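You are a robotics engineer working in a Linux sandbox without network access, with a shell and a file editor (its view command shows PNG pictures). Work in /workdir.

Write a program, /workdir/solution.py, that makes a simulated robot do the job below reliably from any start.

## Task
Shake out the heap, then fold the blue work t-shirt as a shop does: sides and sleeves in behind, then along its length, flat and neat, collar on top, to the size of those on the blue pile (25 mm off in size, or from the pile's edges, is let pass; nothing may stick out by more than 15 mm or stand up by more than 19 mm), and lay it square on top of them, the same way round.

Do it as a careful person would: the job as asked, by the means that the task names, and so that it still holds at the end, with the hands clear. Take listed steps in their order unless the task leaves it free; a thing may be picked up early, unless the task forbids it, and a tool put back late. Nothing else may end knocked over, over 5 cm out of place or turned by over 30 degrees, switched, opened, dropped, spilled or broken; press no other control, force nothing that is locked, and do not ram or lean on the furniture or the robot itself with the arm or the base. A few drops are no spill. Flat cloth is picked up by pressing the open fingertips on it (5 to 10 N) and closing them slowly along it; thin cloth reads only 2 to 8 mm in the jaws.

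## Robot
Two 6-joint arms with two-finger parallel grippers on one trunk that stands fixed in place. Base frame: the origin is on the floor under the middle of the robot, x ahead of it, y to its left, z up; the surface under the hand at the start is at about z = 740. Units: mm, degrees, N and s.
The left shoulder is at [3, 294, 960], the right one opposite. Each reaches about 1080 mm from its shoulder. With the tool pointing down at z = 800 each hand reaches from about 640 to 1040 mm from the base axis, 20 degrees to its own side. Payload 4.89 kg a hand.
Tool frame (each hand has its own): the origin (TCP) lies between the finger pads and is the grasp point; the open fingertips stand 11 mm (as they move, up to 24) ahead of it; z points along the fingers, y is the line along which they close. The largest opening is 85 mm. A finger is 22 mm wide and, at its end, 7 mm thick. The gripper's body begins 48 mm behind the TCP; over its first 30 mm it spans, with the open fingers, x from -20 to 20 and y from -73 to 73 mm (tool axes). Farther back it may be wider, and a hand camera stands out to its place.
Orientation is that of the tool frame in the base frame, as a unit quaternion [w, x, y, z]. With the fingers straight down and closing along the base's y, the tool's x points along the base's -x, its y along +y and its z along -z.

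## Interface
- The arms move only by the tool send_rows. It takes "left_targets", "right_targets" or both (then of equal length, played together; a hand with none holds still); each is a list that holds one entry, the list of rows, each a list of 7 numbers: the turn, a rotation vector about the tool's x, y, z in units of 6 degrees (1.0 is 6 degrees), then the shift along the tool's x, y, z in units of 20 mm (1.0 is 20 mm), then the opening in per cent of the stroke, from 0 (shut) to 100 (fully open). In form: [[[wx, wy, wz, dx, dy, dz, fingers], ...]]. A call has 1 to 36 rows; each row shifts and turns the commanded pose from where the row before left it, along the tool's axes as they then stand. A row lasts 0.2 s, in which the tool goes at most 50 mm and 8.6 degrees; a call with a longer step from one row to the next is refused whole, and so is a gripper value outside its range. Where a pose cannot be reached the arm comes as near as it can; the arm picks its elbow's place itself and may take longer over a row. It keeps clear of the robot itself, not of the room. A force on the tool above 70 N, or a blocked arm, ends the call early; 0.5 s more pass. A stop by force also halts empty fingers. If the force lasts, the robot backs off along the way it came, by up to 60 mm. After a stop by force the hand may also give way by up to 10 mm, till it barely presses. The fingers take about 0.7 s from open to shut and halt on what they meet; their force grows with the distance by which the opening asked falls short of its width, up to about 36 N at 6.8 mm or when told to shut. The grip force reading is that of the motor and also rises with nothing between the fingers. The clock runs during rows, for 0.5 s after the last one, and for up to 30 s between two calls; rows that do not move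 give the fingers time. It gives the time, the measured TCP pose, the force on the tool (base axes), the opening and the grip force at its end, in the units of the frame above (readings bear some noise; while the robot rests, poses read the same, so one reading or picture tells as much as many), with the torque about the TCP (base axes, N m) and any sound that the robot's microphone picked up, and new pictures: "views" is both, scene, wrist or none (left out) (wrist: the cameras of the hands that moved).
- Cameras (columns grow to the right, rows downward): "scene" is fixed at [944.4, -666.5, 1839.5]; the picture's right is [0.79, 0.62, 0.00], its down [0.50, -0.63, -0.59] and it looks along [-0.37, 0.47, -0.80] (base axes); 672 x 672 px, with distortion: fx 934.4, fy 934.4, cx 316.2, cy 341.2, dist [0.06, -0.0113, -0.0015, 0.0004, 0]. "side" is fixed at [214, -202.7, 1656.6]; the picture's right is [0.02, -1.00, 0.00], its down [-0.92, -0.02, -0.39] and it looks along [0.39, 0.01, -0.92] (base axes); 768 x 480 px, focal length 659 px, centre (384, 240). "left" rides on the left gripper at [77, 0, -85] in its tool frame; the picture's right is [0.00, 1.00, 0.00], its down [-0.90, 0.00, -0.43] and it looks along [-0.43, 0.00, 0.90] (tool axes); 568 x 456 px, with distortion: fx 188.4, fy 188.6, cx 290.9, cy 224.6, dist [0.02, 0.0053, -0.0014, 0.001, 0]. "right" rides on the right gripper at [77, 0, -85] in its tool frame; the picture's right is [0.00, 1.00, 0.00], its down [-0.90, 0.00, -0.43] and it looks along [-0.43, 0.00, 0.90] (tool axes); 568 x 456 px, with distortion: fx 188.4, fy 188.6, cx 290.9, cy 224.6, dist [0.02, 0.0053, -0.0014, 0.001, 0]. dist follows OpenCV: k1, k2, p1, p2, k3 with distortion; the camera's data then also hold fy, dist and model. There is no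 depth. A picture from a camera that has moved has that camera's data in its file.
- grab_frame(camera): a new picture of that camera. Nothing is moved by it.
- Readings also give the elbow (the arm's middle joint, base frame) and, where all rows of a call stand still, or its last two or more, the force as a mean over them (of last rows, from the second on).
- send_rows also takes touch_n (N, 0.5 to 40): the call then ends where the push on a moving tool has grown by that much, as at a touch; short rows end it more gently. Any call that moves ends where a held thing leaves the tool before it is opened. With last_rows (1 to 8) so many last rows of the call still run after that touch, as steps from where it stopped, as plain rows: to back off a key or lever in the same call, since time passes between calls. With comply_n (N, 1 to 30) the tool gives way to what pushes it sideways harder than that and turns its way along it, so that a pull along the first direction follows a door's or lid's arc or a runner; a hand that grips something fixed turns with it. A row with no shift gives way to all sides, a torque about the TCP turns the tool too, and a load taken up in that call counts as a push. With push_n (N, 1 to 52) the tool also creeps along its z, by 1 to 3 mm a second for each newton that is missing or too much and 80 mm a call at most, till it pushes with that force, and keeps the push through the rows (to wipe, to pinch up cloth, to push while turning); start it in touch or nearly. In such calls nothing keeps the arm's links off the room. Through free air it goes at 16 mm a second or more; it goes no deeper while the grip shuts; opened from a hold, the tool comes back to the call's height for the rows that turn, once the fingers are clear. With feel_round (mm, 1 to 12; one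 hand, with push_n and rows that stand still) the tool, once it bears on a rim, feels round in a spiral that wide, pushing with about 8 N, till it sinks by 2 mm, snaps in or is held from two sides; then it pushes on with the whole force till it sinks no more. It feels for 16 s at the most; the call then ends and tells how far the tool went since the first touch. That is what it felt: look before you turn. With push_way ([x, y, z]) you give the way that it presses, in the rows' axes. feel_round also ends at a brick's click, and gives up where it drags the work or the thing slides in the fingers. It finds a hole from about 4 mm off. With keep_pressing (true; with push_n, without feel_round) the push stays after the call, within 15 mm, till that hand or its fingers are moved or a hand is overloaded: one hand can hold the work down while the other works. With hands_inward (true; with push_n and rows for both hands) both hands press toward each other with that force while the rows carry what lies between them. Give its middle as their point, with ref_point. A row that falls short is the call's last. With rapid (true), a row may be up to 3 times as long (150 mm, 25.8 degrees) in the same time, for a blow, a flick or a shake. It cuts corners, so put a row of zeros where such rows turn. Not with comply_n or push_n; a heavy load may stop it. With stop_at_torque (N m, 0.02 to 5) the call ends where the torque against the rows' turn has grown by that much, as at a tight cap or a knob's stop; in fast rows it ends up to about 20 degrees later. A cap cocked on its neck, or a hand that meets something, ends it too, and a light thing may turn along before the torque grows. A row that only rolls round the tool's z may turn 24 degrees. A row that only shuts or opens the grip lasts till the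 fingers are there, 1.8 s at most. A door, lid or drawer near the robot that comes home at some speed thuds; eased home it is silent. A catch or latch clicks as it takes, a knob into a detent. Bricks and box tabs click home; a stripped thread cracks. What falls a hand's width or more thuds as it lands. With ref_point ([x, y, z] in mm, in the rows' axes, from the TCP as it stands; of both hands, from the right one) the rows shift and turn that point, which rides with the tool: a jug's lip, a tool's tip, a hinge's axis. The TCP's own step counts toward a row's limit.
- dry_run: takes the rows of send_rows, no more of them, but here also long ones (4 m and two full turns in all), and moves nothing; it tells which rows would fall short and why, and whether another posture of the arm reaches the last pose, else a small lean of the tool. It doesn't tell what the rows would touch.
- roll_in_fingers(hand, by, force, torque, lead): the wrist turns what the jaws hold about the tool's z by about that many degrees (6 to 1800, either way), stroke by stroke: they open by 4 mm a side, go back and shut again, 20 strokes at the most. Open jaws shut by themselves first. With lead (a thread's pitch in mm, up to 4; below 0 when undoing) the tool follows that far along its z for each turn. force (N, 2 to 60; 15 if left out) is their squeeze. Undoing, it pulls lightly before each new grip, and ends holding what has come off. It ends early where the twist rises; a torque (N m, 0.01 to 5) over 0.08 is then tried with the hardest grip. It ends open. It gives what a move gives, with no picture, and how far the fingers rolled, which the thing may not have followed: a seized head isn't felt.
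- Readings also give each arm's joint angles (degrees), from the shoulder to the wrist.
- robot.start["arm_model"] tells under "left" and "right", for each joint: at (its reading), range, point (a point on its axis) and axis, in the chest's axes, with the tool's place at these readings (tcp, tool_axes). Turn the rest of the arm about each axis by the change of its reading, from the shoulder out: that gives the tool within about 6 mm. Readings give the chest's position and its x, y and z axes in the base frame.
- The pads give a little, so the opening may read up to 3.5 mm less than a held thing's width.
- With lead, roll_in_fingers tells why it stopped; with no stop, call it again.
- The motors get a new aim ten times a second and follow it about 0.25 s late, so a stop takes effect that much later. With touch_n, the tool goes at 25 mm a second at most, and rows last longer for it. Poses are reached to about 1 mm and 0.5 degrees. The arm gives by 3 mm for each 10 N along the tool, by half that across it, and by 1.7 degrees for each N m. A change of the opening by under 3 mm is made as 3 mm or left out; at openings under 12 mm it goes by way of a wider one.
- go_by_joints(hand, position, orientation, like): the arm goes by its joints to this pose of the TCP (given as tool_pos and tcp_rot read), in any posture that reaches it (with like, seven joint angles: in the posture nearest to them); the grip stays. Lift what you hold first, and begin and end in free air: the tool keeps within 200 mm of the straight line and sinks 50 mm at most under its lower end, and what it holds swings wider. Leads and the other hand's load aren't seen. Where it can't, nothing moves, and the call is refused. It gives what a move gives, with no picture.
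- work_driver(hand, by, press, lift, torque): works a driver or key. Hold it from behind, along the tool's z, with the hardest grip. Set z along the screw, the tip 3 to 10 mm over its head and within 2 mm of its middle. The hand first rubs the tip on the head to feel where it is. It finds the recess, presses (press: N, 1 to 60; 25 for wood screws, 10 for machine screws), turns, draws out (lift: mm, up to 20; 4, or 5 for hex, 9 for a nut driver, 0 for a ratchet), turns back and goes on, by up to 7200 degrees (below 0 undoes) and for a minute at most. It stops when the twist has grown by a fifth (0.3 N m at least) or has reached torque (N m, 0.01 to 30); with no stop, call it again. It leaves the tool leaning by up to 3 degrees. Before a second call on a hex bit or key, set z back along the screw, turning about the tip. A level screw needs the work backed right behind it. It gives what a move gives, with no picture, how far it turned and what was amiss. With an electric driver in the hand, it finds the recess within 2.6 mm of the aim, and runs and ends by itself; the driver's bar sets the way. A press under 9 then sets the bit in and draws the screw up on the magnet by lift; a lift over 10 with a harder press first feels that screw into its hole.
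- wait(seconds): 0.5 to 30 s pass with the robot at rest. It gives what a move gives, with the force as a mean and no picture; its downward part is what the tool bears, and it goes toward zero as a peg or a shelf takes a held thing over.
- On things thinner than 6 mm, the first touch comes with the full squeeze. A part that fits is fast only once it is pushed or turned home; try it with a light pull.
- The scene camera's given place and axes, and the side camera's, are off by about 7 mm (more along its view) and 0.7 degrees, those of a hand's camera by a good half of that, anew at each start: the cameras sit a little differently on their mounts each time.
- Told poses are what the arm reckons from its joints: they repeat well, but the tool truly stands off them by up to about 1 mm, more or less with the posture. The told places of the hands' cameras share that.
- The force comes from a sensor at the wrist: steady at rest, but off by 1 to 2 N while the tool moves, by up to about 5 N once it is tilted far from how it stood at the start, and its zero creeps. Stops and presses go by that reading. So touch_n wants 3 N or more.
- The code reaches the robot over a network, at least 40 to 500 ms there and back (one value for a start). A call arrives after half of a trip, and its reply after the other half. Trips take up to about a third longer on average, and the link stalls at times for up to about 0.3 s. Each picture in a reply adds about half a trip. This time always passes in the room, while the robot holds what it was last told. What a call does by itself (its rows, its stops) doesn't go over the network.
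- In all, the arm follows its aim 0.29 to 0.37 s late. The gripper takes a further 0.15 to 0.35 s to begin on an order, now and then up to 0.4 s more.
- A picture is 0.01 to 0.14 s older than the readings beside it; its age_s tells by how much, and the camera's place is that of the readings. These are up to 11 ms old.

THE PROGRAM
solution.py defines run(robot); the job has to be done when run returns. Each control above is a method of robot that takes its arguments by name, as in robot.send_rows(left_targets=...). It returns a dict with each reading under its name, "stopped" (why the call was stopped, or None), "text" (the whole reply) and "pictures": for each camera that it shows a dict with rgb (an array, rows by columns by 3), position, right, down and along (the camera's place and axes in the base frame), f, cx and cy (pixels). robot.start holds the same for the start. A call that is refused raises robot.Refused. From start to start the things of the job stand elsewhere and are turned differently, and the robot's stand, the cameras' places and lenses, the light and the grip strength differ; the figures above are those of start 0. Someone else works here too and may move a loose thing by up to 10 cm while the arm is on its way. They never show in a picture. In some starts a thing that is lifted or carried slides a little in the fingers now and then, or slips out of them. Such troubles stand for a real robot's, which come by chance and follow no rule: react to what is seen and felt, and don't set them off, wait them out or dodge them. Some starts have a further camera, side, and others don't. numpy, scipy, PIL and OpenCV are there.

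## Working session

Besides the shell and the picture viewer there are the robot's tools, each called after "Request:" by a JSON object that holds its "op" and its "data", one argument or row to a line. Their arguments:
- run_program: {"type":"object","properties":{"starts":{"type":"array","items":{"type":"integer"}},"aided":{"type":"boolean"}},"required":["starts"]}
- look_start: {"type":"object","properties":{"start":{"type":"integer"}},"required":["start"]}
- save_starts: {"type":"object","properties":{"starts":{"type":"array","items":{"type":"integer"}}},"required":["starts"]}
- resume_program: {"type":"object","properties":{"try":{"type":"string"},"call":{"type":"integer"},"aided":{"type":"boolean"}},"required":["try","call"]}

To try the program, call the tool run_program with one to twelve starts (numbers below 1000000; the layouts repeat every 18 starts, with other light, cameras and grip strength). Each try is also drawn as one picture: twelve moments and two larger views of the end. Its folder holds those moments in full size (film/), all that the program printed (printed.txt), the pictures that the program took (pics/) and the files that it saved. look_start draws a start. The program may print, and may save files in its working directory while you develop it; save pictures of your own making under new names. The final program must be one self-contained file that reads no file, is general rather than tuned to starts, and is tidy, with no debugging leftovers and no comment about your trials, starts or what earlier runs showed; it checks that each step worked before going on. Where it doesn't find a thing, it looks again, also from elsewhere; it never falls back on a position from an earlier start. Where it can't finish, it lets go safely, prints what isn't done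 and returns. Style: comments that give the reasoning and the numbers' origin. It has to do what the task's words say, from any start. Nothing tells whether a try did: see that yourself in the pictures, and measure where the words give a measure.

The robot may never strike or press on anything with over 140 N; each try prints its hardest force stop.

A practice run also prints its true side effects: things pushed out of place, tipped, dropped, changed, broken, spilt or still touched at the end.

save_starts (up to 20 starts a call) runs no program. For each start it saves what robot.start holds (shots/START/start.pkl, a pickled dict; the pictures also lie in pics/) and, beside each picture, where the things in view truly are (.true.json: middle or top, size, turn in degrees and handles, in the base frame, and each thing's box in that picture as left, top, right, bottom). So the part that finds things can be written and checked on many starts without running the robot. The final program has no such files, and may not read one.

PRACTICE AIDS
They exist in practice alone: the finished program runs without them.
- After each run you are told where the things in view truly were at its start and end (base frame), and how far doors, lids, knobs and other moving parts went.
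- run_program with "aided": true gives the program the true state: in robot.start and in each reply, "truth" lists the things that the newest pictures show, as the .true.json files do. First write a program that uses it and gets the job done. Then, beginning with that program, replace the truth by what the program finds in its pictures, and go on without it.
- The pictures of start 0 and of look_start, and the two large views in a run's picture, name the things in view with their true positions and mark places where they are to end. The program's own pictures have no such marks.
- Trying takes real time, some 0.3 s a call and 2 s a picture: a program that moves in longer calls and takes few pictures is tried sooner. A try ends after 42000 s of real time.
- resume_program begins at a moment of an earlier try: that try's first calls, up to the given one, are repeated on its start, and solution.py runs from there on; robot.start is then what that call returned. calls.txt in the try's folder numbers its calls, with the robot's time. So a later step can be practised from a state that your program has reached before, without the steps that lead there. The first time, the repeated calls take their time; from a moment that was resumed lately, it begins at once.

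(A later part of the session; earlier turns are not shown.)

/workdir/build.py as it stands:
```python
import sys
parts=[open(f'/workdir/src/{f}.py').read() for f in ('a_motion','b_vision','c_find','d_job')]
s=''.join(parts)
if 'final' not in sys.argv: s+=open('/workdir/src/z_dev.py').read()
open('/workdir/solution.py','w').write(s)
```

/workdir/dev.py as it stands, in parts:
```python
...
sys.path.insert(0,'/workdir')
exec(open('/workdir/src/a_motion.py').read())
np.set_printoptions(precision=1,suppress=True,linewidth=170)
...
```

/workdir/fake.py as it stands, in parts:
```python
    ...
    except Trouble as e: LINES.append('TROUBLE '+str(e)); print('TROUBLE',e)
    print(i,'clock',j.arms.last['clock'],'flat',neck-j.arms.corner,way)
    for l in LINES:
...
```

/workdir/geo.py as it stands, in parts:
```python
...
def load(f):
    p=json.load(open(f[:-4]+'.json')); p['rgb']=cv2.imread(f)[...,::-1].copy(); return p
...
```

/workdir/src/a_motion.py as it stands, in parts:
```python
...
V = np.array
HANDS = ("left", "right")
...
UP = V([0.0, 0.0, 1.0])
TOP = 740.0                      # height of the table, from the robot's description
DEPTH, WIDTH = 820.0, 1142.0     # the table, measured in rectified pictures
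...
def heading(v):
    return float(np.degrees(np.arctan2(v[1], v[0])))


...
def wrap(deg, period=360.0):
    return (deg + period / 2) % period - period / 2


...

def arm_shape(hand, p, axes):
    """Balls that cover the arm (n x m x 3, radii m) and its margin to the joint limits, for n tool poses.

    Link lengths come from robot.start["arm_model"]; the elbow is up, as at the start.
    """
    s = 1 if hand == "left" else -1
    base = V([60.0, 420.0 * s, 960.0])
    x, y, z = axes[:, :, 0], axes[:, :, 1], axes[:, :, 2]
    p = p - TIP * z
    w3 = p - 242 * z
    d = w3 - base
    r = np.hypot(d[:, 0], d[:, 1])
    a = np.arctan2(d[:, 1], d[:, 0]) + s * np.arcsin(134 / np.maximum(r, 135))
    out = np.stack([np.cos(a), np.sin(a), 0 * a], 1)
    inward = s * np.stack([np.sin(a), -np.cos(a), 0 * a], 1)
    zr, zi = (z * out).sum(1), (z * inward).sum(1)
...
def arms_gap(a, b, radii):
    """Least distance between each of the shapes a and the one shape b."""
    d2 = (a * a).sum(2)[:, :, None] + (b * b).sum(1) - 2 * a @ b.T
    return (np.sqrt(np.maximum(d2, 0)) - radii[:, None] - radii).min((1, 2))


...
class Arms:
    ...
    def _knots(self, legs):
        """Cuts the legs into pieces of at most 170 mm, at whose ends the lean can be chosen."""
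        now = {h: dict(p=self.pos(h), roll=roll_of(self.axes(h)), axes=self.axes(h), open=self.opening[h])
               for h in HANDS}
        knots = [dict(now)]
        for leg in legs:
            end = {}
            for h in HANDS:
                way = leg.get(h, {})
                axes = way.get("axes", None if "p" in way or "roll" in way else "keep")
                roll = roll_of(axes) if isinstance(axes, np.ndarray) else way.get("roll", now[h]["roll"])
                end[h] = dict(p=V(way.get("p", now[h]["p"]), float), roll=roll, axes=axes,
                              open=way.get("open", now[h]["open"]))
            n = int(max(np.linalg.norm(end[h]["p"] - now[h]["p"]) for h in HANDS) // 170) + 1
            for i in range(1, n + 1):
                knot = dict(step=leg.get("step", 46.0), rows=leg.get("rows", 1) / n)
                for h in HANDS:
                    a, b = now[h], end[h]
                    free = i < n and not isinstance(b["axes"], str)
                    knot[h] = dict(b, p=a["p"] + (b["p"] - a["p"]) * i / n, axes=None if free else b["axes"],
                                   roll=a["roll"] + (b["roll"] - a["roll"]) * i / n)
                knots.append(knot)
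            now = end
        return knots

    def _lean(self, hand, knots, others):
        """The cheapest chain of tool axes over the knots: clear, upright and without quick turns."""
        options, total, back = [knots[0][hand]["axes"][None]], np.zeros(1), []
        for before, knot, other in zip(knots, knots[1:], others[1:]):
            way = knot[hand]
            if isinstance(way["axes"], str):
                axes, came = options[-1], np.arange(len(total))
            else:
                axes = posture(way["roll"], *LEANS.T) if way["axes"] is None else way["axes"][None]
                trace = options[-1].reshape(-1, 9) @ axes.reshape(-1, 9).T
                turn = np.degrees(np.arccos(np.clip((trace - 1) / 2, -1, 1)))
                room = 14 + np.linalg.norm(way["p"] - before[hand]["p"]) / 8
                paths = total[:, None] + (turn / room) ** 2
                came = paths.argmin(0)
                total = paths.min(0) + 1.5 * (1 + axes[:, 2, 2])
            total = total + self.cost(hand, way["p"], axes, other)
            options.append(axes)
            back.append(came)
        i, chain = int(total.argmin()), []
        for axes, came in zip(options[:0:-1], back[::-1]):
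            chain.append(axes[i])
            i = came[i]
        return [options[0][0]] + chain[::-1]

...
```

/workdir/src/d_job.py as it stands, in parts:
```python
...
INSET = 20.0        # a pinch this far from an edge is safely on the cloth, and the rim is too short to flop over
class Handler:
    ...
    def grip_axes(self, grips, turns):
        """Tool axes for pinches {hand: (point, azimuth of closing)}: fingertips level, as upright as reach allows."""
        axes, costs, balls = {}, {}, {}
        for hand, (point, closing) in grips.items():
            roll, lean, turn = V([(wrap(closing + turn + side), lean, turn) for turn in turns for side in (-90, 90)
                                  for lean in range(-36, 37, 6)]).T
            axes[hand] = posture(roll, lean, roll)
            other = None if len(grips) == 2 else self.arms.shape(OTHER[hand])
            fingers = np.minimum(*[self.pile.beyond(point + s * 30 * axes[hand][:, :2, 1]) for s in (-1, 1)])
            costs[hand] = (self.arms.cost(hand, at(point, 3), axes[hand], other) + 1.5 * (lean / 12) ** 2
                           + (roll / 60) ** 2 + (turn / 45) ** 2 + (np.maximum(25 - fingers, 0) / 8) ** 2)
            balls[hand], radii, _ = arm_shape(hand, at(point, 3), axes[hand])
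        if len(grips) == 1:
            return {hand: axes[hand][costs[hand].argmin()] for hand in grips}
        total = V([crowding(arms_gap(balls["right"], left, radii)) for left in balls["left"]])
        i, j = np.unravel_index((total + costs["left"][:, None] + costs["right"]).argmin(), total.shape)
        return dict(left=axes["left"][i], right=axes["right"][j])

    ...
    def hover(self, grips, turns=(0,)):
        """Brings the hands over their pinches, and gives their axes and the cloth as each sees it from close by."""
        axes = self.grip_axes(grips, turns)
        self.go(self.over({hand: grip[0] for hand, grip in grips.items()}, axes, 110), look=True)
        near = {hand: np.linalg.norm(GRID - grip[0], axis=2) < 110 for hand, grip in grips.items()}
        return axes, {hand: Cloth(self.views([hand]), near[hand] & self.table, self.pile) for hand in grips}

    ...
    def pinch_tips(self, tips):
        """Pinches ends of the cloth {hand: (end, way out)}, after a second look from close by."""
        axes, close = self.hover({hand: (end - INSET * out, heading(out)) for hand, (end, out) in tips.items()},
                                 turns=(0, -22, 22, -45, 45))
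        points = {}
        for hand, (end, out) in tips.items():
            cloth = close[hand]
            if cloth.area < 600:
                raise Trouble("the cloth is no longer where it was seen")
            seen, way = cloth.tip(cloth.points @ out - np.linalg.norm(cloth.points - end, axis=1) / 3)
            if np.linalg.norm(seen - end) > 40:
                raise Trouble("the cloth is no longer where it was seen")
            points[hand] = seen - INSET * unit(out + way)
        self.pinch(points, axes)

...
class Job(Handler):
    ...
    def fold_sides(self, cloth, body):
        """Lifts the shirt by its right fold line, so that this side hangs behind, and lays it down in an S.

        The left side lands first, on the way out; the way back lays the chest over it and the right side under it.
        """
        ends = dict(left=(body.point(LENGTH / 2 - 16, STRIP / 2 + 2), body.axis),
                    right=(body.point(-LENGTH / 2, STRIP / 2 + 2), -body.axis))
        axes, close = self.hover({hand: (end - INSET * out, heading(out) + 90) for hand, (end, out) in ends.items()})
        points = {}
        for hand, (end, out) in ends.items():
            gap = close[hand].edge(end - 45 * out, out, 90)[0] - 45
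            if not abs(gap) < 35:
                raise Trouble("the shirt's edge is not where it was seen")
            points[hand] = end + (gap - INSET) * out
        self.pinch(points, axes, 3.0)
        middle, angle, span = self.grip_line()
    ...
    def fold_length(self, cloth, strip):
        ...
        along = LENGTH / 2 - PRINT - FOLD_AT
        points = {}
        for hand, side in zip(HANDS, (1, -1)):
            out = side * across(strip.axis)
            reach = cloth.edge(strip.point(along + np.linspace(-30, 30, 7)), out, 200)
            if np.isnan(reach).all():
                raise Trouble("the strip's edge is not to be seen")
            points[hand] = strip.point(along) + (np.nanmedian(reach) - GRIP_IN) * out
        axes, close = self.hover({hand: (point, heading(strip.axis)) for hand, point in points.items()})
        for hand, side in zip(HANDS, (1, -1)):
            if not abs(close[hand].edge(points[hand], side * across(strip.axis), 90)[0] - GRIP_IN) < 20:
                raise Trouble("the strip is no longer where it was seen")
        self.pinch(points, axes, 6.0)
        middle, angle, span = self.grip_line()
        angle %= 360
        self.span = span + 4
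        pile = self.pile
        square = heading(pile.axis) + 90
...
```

```bash
cd /workdir && python - <<'EOF'
import pickle
st=pickle.load(open('shots/0/start.pkl','rb'))
m=st['arm_model']['right']
print([ (j['range']) for j in (m['joints'] if 'joints' in m else m) if isinstance(j,dict)] or m)
s=open('src/a_motion.py').read()
s=s.replace('''            n = int(max(np.linalg.norm(end[h]["p"] - now[h]["p"]) for h in HANDS) // 170) + 1
''','''            # The last joint cannot pass half a turn from the way the arm points.
            rolls = {h: [bearing(h, w["p"]) + wrap(w["roll"] - bearing(h, w["p"])) for w in (now[h], end[h])] for h in HANDS}
            n = 1 + int(max(max(np.linalg.norm(end[h]["p"] - now[h]["p"]) / 170, np.ptp(rolls[h]) / 60) for h in HANDS))
''')
s=s.replace('''roll=a["roll"] + (b["roll"] - a["roll"]) * i / n)''','''roll=np.interp(i, (0, n), rolls[h]))''')
s=s.replace('''def arm_shape(''','''def bearing(hand, p):
    return heading(p - SHOULDER[hand])


def arm_shape(''')
s=s.replace('''    base = V([60.0, 420.0 * s, 960.0])
''','''    base = SHOULDER[hand]
''')
s=s.replace('''TOP = 740.0 ''','''SHOULDER = {"left": V([60.0, 420.0, 960.0]), "right": V([60.0, -420.0, 960.0])}   # where the first two axes cross
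TOP = 740.0 ''')
s=s.replace('''    """Least distance between each of the shapes a and the one shape b."""''','''    """Least distance between each of the shapes a and the one shape b; both are known well, so 20 mm are added."""''')
s=s.replace("- radii[:, None] - radii).min((1, 2))","- radii[:, None] - radii).min((1, 2)) + 20")
s=s.replace("total = paths.min(0) + 1.5 * (1 + axes[:, 2, 2])","total = paths.min(0) + 3.5 * (1 + axes[:, 2, 2])")
open('src/a_motion.py','w').write(s)
s=open('src/d_job.py').read()
s=s.replace('''        """Tool axes for pinches {hand: (point, azimuth of closing)}: fingertips level, as upright as reach allows."""
        axes, costs, balls = {}, {}, {}
        for hand, (point, closing) in grips.items():
            roll, lean, turn = V([(wrap(closing + turn + side), lean, turn) for turn in turns for side in (-90, 90)
                                  for lean in range(-36, 37, 6)]).T
''','''        """Tool axes for pinches {hand: (point, roll)}: fingertips level, and as upright as reach allows."""
        axes, costs, balls = {}, {}, {}
        for hand, (point, wanted) in grips.items():
            turn, lean = V([(turn, lean) for turn in turns for lean in range(-36, 37, 6)]).T
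            roll = wanted + turn
''')
s=s.replace("+ (roll / 60) ** 2 + (turn / 45) ** 2 +","+ (wrap(roll) / 90) ** 2 + (wrap(turn, 180) / 45) ** 2\n                           +")
s=s.replace('''(end - INSET * out, heading(out)) for hand, (end, out) in tips.items()},
                                 turns=(0, -22, 22, -45, 45))''','''(end - INSET * out, heading(out) + 90) for hand, (end, out) in tips.items()},
                                 turns=[half + turn for half in (0, 180) for turn in (0, -22, 22, -45, 45)])''')
s=s.replace("(end - INSET * out, heading(out) + 90) for hand, (end, out) in ends.items()","(end - INSET * out, heading(-body.axis)) for hand, (end, out) in ends.items()")
s=s.replace('''        axes, close = self.hover({hand: (point, heading(strip.axis)) for hand, point in points.items()})
''','''        # The cameras stand out on the hands' outer sides, so that the hands can lean together.
        axes, close = self.hover({hand: (points[hand], heading(strip.axis) - 90 * side) for hand, side in zip(HANDS, (1, -1))})
''')
open('src/d_job.py','w').write(s)
EOF
sed -i "s/'flat',neck-j.arms.corner,way/'flat',j.flat_place()[0]-j.arms.corner,j.flat_place()[1]/" fake.py; python build.py; python fake.py 20
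```

```text
{'at': [-15.96, 10.11, 0.0, 90.63, 100.82, 90.01, -15.83], 'range': [[-170.0, 170.0], [-95.0, 112.0], [0.0, 0.0], [2.0, 164.0], [-66.0, 273.0], [-170.0, 170.0], [-175.0, 175.0]], 'point': [[60.0, -420.0, 0.0], [98.0, -287.3, 0.0], [98.0, -287.3, 0.0], [133.6, -433.8, 418.4], [503.9, -539.7, 345.4], [538.9, -417.6, 345.4], [635.1, -445.2, 245.5]], 'axis': [[0.0, 0.0, 1.0], [0.275, 0.9614, 0.0], [0.0, 0.0, 0.0], [0.275, 0.9614, 0.0], [-0.275, -0.9614, 0.0], [-0.9614, 0.275, -0.0015], [0.0014, -0.0005, -1.0]], 'slides': [False, False, False, False, False, False, False], 'tcp': [635.3, -445.2, 103.5], 'tool_axes': [[-1.0, 0.0023, -0.0014], [0.0023, 1.0, -0.0005], [0.0014, -0.0005, -1.0]]}
TROUBLE no way that is clear of the furniture
0 clock 30.2 flat [  45. -350.] -10
    shake_and_lay   -- rows 3 {'room': 15, 'limits': 50, 'arms': 466} lean {'left': 12, 'right': 0}
    shake_and_lay   -- rows 27 {'room': -9, 'limits': 46, 'arms': 363} lean {'left': 60, 'right': 48}
1 clock 129.1 flat [  15. -350.] -10
2 clock 130.1 flat [  90. -360.] -5
    shake_and_lay   -- rows 3 {'room': 8, 'limits': 95, 'arms': 462} lean {'left': 0, 'right': 0}
3 clock 128.9 flat [  15. -350.] -10
    shake_and_lay   -- rows 3 {'room': 15, 'limits': 62, 'arms': 465} lean {'left': 12, 'right': 12}
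    shake_and_lay   -- rows 28 {'room': 16, 'limits': 55, 'arms': 366} lean {'left': 60, 'right': 48}
4 clock 129.5 flat [  30. -350.] -10
    shake_and_lay   -- rows 3 {'room': 8, 'limits': 49, 'arms': 460} lean {'left': 0, 'right': 0}
TROUBLE no way that is clear of the furniture
5 clock 31.2 flat [  15. -360.] -5
    shake_and_lay   -- rows 3 {'room': 15, 'limits': 51, 'arms': 465} lean {'left': 12, 'right': 0}
    shake_and_lay   -- rows 27 {'room': -8, 'limits': 47, 'arms': 364} lean {'left': 60, 'right': 48}
6 clock 129.1 flat [  15. -350.] -10
    spread   -- rows 12 {'room': 178, 'limits': 9, 'arms': 379} lean {'right': 12}
    spread   -- rows 4 {'room': 75, 'limits': 13, 'arms': 381} lean {'right': 6}
TROUBLE no way that is clear of the furniture
7 clock 30.8 flat [  45. -350.] -10
    shake_and_lay   -- rows 3 {'room': 15, 'limits': 49, 'arms': 465} lean {'left': 12, 'right': 0}
    shake_and_lay   -- rows 27 {'room': -7, 'limits': 47, 'arms': 364} lean {'left': 60, 'right': 48}
8 clock 154.3 flat [   0. -350.] -10
    shake_and_lay   -- rows 3 {'room': 15, 'limits': 56, 'arms': 471} lean {'left': 12, 'right': 12}
    shake_and_lay   -- rows 3 {'room': 15, 'limits': 56, 'arms': 472} lean {'left': 12, 'right': 12}
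    lay_flat   -- rows 16 {'room': 27, 'limits': 16, 'arms': 311} lean {'left': 12, 'right': 8}
TROUBLE no way that is clear of the furniture
9 clock 27.8 flat [  30. -350.] -10
    shake_and_lay   -- rows 3 {'room': -17, 'limits': 53, 'arms': 462} lean {'left': 12, 'right': 12}
10 clock 128.3 flat [   0. -350.] -10
    shake_and_lay   -- rows 3 {'room': 15, 'limits': 60, 'arms': 465} lean {'left': 12, 'right': 12}
    shake_and_lay   -- rows 28 {'room': 15, 'limits': 53, 'arms': 365} lean {'left': 60, 'right': 48}
11 clock 156.7 flat [  60. -350.] -10
    shake_and_lay   -- rows 3 {'room': 8, 'limits': 85, 'arms': 463} lean {'left': 0, 'right': 0}
    shake_and_lay   -- rows 26 {'room': 17, 'limits': 42, 'arms': 365} lean {'left': 60, 'right': 48}
    shake_and_lay   -- rows 3 {'room': 8, 'limits': 86, 'arms': 463} lean {'left': 0, 'right': 0}
    shake_and_lay   -- rows 26 {'room': 17, 'limits': 42, 'arms': 371} lean {'left': 60, 'right': 48}
    fold_length   -- rows 28 {'room': 30, 'limits': -24, 'arms': -18} lean {'left': 55, 'right': 72}
    fold_length   -- rows 26 {'room': 44, 'limits': -20, 'arms': -83} lean {'left': 11, 'right': 65}
TROUBLE no way that is clear of the furniture
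12 clock 27.4 flat [  60. -350.] -10
    shake_and_lay   -- rows 3 {'room': -17, 'limits': 78, 'arms': 473} lean {'left': 12, 'right': 0}
13 clock 129.1 flat [  15. -350.] -10
    shake_and_lay   -- rows 3 {'room': 15, 'limits': 63, 'arms': 466} lean {'left': 12, 'right': 12}
    shake_and_lay   -- rows 28 {'room': 17, 'limits': 56, 'arms': 366} lean {'left': 60, 'right': 48}
14 clock 153.9 flat [  60. -360.] -5
    shake_and_lay   -- rows 3 {'room': 8, 'limits': 84, 'arms': 463} lean {'left': 0, 'right': 0}
    shake_and_lay   -- rows 28 {'room': 15, 'limits': 44, 'arms': 365} lean {'left': 60, 'right': 48}
    shake_and_lay   -- rows 3 {'room': 8, 'limits': 85, 'arms': 463} lean {'left': 0, 'right': 0}
    shake_and_lay   -- rows 28 {'room': 15, 'limits': 44, 'arms': 371} lean {'left': 60, 'right': 48}
    lay_flat   -- rows 24 {'room': 17, 'limits': 88, 'arms': 328} lean {'left': 24, 'right': 0}
TROUBLE no way that is clear of the furniture
15 clock 27.0 flat [  30. -350.] -10
    shake_and_lay   -- rows 3 {'room': -17, 'limits': 54, 'arms': 462} lean {'left': 12, 'right': 12}
16 clock 154.5 flat [  60. -360.] -5
    shake_and_lay   -- rows 3 {'room': 8, 'limits': 76, 'arms': 463} lean {'left': 0, 'right': 0}
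    shake_and_lay   -- rows 26 {'room': 17, 'limits': 46, 'arms': 366} lean {'left': 60, 'right': 48}
    shake_and_lay   -- rows 3 {'room': 8, 'limits': 77, 'arms': 463} lean {'left': 0, 'right': 0}
    shake_and_lay   -- rows 26 {'room': 17, 'limits': 46, 'arms': 371} lean {'left': 60, 'right': 48}
    fold_length   -- rows 26 {'room': 15, 'limits': -26, 'arms': 43} lean {'left': 58, 'right': 60}
    fold_length   -- rows 9 {'room': 14, 'limits': 20, 'arms': -19} lean {'left': 12, 'right': 60}
    fold_length   -- rows 23 {'room': 21, 'limits': -16, 'arms': -77} lean {'left': 12, 'right': 53}
17 clock 153.3 flat [   0. -350.] -10
    lay_flat   -- rows 16 {'room': 27, 'limits': 12, 'arms': 343} lean {'left': 12, 'right': 12}
    fold_sides   -- rows 16 {'room': 121, 'limits': 9, 'arms': 142} lean {'left': 8, 'right': 24}
    fold_sides   -- rows 4 {'room': 70, 'limits': 15, 'arms': 139} lean {'left': 0, 'right': 24}
```

```bash
cd /workdir && wc -l src/*.py build.py fake.py && cat src/a_motion.py
```

```text
  273 src/a_motion.py
  109 src/b_vision.py
  172 src/c_find.py
  350 src/d_job.py
    0 src/variants.py
   76 src/z_dev.py
    5 build.py
   55 fake.py
 1040 total
import numpy as np
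import cv2
from scipy import ndimage, optimize
from scipy.spatial.transform import Rotation

V = np.array
HANDS = ("left", "right")
OTHER = {"left": "right", "right": "left"}
UP = V([0.0, 0.0, 1.0])
SHOULDER = {"left": V([60.0, 420.0, 960.0]), "right": V([60.0, -420.0, 960.0])}   # where the first two axes cross
TOP = 740.0                      # height of the table, from the robot's description
DEPTH, WIDTH = 820.0, 1142.0     # the table, measured in rectified pictures
TIP = 24.0                       # shut fingertips ahead of the TCP; all hand positions below mean this point


class Trouble(Exception):
    """A step did not work; the caller may try again."""


def unit(v):
    v = V(v, float)
    return v / max(np.linalg.norm(v), 1e-9)


def heading(v):
    return float(np.degrees(np.arctan2(v[1], v[0])))


def towards(deg):
    return V([np.cos(np.radians(deg)), np.sin(np.radians(deg))])


def wrap(deg, period=360.0):
    return (deg + period / 2) % period - period / 2


def at(xy, height):
    """A point so high over the table."""
    return V([xy[0], xy[1], TOP + height])


# ---------------------------------------------------------------- arms and room

def posture(roll=0.0, lean=0.0, azimuth=0.0):
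    """Tool axes: pointing down, rolled about the vertical, then leant toward an azimuth."""
    e = np.stack(np.broadcast_arrays(azimuth, -V(lean), V(roll) - azimuth), -1)
    return Rotation.from_euler("ZYZ", e, degrees=True).as_matrix() @ np.diag([-1.0, 1.0, -1.0])


def roll_of(axes):
    q = Rotation.from_matrix(axes @ np.diag([-1.0, 1.0, -1.0])).as_quat()
    return wrap(float(np.degrees(2 * np.arctan2(q[2], q[3]))))


def bearing(hand, p):
    return heading(p - SHOULDER[hand])


def arm_shape(hand, p, axes):
    """Balls that cover the arm (n x m x 3, radii m) and its margin to the joint limits, for n tool poses.

    Link lengths come from robot.start["arm_model"]; the elbow is up, as at the start.
    """
    s = 1 if hand == "left" else -1
    base = SHOULDER[hand]
    x, y, z = axes[:, :, 0], axes[:, :, 1], axes[:, :, 2]
    p = p - TIP * z
    w3 = p - 242 * z
    d = w3 - base
    r = np.hypot(d[:, 0], d[:, 1])
    a = np.arctan2(d[:, 1], d[:, 0]) + s * np.arcsin(134 / np.maximum(r, 135))
    out = np.stack([np.cos(a), np.sin(a), 0 * a], 1)
    inward = s * np.stack([np.sin(a), -np.cos(a), 0 * a], 1)
    zr, zi = (z * out).sum(1), (z * inward).sum(1)
    n = np.maximum(np.hypot(zr, z[:, 2]), 1e-6)
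    link = (zr[:, None] * UP - z[:, 2:] * out) / n[:, None]
    w2 = w3 - 100 * link
    w1 = w2 - 127 * inward
    er, eu = ((w1 - base) * out).sum(1), w1[:, 2] - base[2]
    reach = np.hypot(er, eu)
    q3 = np.arccos(np.clip((reach ** 2 - 425 ** 2 - 392 ** 2) / (2 * 425 * 392), -1, 1))
    q2 = np.arctan2(er, eu) - np.arctan2(392 * np.sin(q3), 425 + 392 * np.cos(q3))
    q4 = np.degrees(q2 + q3 + np.arctan2(link[:, 2], (link * out).sum(1)))
    q5 = np.degrees(np.arctan2(n, zi))
    q6 = np.degrees(np.arctan2((np.cross(link, x) * z).sum(1), -(link * x).sum(1)))
    elbow = base + 425 * (np.sin(q2)[:, None] * out + np.cos(q2)[:, None] * UP) + 7 * inward
    parts = [(base + 138 * inward, elbow + 131 * inward, 62, 5), (elbow, elbow, 64, 1), (elbow, w1, 46, 7),
             (w1 - 18 * inward, w2, 50, 3), (w2 - 15 * link, w3, 48, 3), (w3 - 15 * z, p - 105 * z, 46, 4),
             (p - 55 * z - 45 * y, p - 55 * z + 45 * y, 27, 3), (p + 77 * x - 90 * z,) * 2 + (26, 1),
             (p + 8 * z,) * 2 + (16, 1)]
    balls = np.stack([u + (w - u) * t for u, w, _, k in parts for t in np.linspace(0, 1, k)], 1)
    radii = V([float(rad) for _, _, rad, k in parts for _ in range(k)])
    # A degree from a limit counts as 3 mm; the wrist also stays 20 degrees off its straight (singular) pose.
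    margin = np.min([2 * (815 - reach), r - 190, 3 * (163 - np.degrees(q3)), 3 * (q5 - 20), 3 * (162 - q5),
                     3 * (170 - abs(q6)), 3 * (q4 + 20), 3 * (250 - q4)], 0)
    return balls, radii, margin


# Keep-out boxes from the table's near left corner (x ahead, y left, z from the floor), triangulated with
# the hand cameras: back wall, right wall, the rack on the left, the wall shelf and its two brackets.
ROOM = V([[[DEPTH, -3000, 0], [3000, 3000, 3000]], [[-3000, -3000, 0], [3000, -WIDTH, 3000]],
          [[360, 8, 0], [900, 900, 1780]], [[588, -1050, 1455], [900, -95, 2300]],
          [[680, -241, 1320], [900, -211, 1460]], [[680, -935, 1320], [900, -905, 1460]]], float)


def room_gap(balls, radii, corner):
    q = balls - V([corner[0], corner[1], 0.0])
    gap = np.min([np.linalg.norm(np.maximum(np.maximum(lo - q, q - hi), 0), axis=2) for lo, hi in ROOM], 0)
    # All but the fingertips stay off the table; its height is known well, so 20 mm of the margin are waived.
    over = balls[:, :-1, 2] - radii[:-1] - TOP + 20
    return np.minimum((gap - radii).min(1), over.min(1))


def arms_gap(a, b, radii):
    """Least distance between each of the shapes a and the one shape b; both are known well, so 20 mm are added."""
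    d2 = (a * a).sum(2)[:, :, None] + (b * b).sum(1) - 2 * a @ b.T
    return (np.sqrt(np.maximum(d2, 0)) - radii[:, None] - radii).min((1, 2)) + 20


def crowding(gap):
    """Cost of a clearance: none from 45 mm on, steep below 15 mm."""
    return (np.maximum(45 - gap, 0) / 15) ** 2 + 3 * np.maximum(15 - gap, 0)


LEANS = V([(0, 0)] + [(t, a) for t in range(12, 97, 12) for a in range(-180, 180, 45 if t < 20 else 20)], float)


def finger_reach(opening):
    """How far the fingertips stand ahead of the TCP: 11 mm open, 24 mm shut, on the arc of their linkage."""
    return float(np.interp(opening, [0, 25, 40, 60, 75, 85], [24, 24, 22.8, 19, 14.5, 11]))


class Arms:
    """Moves both hands along straight legs and leans the tools so that the arms clear the room."""

    def __init__(self, robot):
        self.robot, self.last = robot, robot.start
        self.opening = {h: 0.0 if self.width(h) < 12 else min(self.width(h), 85.0) for h in HANDS}
        self.corner = None

    def pos(self, hand):
        return self.last[hand + "_tool_pos"] + TIP * self.axes(hand)[:, 2]

    def axes(self, hand):
        return Rotation.from_quat(np.roll(self.last[hand + "_tcp_rot"], -1)).as_matrix()

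    def force(self, hand):
        return V(self.last[hand + "_force"], float)

    def width(self, hand):
        return self.last[hand + "_gripper_width"]

    def cost(self, hand, p, axes, other=None):
        balls, radii, margin = arm_shape(hand, p, axes)
        total = crowding(room_gap(balls, radii, self.corner)) + crowding(margin)
        return total if other is None else total + crowding(arms_gap(balls, other, radii))

    def effort(self, hand, p):
        """How hard a point is to reach with a lean that still allows a pinch."""
        leans = LEANS[LEANS[:, 0] <= 36]
        return float((self.cost(hand, p, posture(0, *leans.T)) + (leans[:, 0] / 15) ** 2).min())

    def shape(self, hand, p=None, axes=None):
        p, axes = self.pos(hand) if p is None else p, self.axes(hand) if axes is None else axes
        return arm_shape(hand, p, axes[None])[0][0]

    def _knots(self, legs):
        """Cuts the legs into pieces of at most 170 mm, at whose ends the lean can be chosen."""
        now = {h: dict(p=self.pos(h), roll=roll_of(self.axes(h)), axes=self.axes(h), open=self.opening[h])
               for h in HANDS}
        knots = [dict(now)]
        for leg in legs:
            end = {}
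            for h in HANDS:
                way = leg.get(h, {})
                axes = way.get("axes", None if "p" in way or "roll" in way else "keep")
                roll = roll_of(axes) if isinstance(axes, np.ndarray) else way.get("roll", now[h]["roll"])
                end[h] = dict(p=V(way.get("p", now[h]["p"]), float), roll=roll, axes=axes,
                              open=way.get("open", now[h]["open"]))
            # The last joint cannot pass half a turn from the way the arm points.
            rolls = {h: [bearing(h, w["p"]) + wrap(w["roll"] - bearing(h, w["p"])) for w in (now[h], end[h])] for h in HANDS}
            n = 1 + int(max(max(np.linalg.norm(end[h]["p"] - now[h]["p"]) / 170, np.ptp(rolls[h]) / 60) for h in HANDS))
            for i in range(1, n + 1):
                knot = dict(step=leg.get("step", 46.0), rows=leg.get("rows", 1) / n)
                for h in HANDS:
                    a, b = now[h], end[h]
                    free = i < n and not isinstance(b["axes"], str)
                    knot[h] = dict(b, p=a["p"] + (b["p"] - a["p"]) * i / n, axes=None if free else b["axes"],
                                   roll=np.interp(i, (0, n), rolls[h]))
                knots.append(knot)
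            now = end
        return knots

    def _lean(self, hand, knots, others):
        """The cheapest chain of tool axes over the knots: clear, upright and without quick turns."""
        options, total, back = [knots[0][hand]["axes"][None]], np.zeros(1), []
        for before, knot, other in zip(knots, knots[1:], others[1:]):
            way = knot[hand]
            if isinstance(way["axes"], str):
                axes, came = options[-1], np.arange(len(total))
            else:
                axes = posture(way["roll"], *LEANS.T) if way["axes"] is None else way["axes"][None]
                trace = options[-1].reshape(-1, 9) @ axes.reshape(-1, 9).T
                turn = np.degrees(np.arccos(np.clip((trace - 1) / 2, -1, 1)))
                room = 14 + np.linalg.norm(way["p"] - before[hand]["p"]) / 8
                paths = total[:, None] + (turn / room) ** 2
                came = paths.argmin(0)
                total = paths.min(0) + 3.5 * (1 + axes[:, 2, 2])
            total = total + self.cost(hand, way["p"], axes, other)
            options.append(axes)
            back.append(came)
        i, chain = int(total.argmin()), []
        for axes, came in zip(options[:0:-1], back[::-1]):
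            chain.append(axes[i])
            i = came[i]
        return [options[0][0]] + chain[::-1]

    def plan(self, legs, turn=8.3):
        """Poses and openings of each row, and the least clearance to the room, the limits and the other arm."""
        knots = self._knots(legs)
        moving = [h for h in HANDS if any(h in leg for leg in legs)]
        chain = {h: [self.axes(h)] * len(knots) for h in HANDS}
        for n, h in enumerate(moving + moving[:len(moving) - 1]):
            o = OTHER[h]
            known = n > 0 or o not in moving
            chain[h] = self._lean(h, knots, [self.shape(o, k[o]["p"], a) if known else None
                                             for k, a in zip(knots, chain[o])])
        track = {h: [] for h in HANDS}
        for i in range(1, len(knots)):
            a, b = knots[i - 1], knots[i]
            spin = {h: Rotation.from_matrix(chain[h][i - 1].T @ chain[h][i]).as_rotvec() for h in HANDS}
            n = int(np.ceil(max([b["rows"]] + [np.linalg.norm(b[h]["p"] - a[h]["p"]) / b["step"] for h in HANDS]
                                + [np.degrees(np.linalg.norm(spin[h])) / turn for h in HANDS])))
            for h in HANDS:
                track[h] += [(a[h]["p"] + (b[h]["p"] - a[h]["p"]) * k / n,
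                              chain[h][i - 1] @ Rotation.from_rotvec(spin[h] * k / n).as_matrix(), b[h]["open"])
                             for k in range(1, n + 1)]
        shapes = {h: arm_shape(h, V([t[0] for t in track[h]]), V([t[1] for t in track[h]])) for h in HANDS}
        radii = shapes["left"][1]
        gaps = dict(room=min(room_gap(shapes[h][0], radii, self.corner).min() for h in moving),
                    limits=min(shapes[h][2].min() for h in moving),
                    arms=min(arms_gap(a[None], b, radii)[0] for a, b in zip(shapes["left"][0], shapes["right"][0])))
        return {h: track[h] for h in moving}, gaps

    def move(self, *legs, look=False, **options):
        """Each leg gives for a hand p, roll or axes, and open (mm); and step (mm a row) or rows."""
        track, gaps = self.plan(legs, 16.0 if options.get("rapid") else 8.3)
        if gaps["room"] < 3:
            raise Trouble("no way that is clear of the furniture")
        count = len(next(iter(track.values())))
        for first in range(0, count, 36):
            call = dict(options)
            for h, poses in track.items():
                p, axes, rows = self.pos(h), self.axes(h), []
                if first:
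                    p, axes = track[h][first - 1][:2]
                for q, turned, opening in poses[first:first + 36]:
                    spin = Rotation.from_matrix(axes.T @ turned).as_rotvec(degrees=True)
                    shift = axes.T @ (q - p - TIP * (turned - axes)[:, 2])
                    rows.append([float(v) for v in (*spin / 6, *shift / 20, opening / 0.85)])
                    p, axes, self.opening[h] = q, turned, opening
                call[h + "_targets"] = [rows]
            if look and first + 36 >= count:
                call["views"] = "wrist"
            self.last = self.robot.send_rows(**call)
            if self.last["stopped"]:
                break
        return self.last

    def send(self, hands, rows, **options):
        """The same rows, as they are, for some hands."""
        self.last = self.robot.send_rows(**{hand + "_targets": [rows] for hand in hands}, **options)
        self.opening.update({hand: rows[-1][6] * 0.85 for hand in hands})
```

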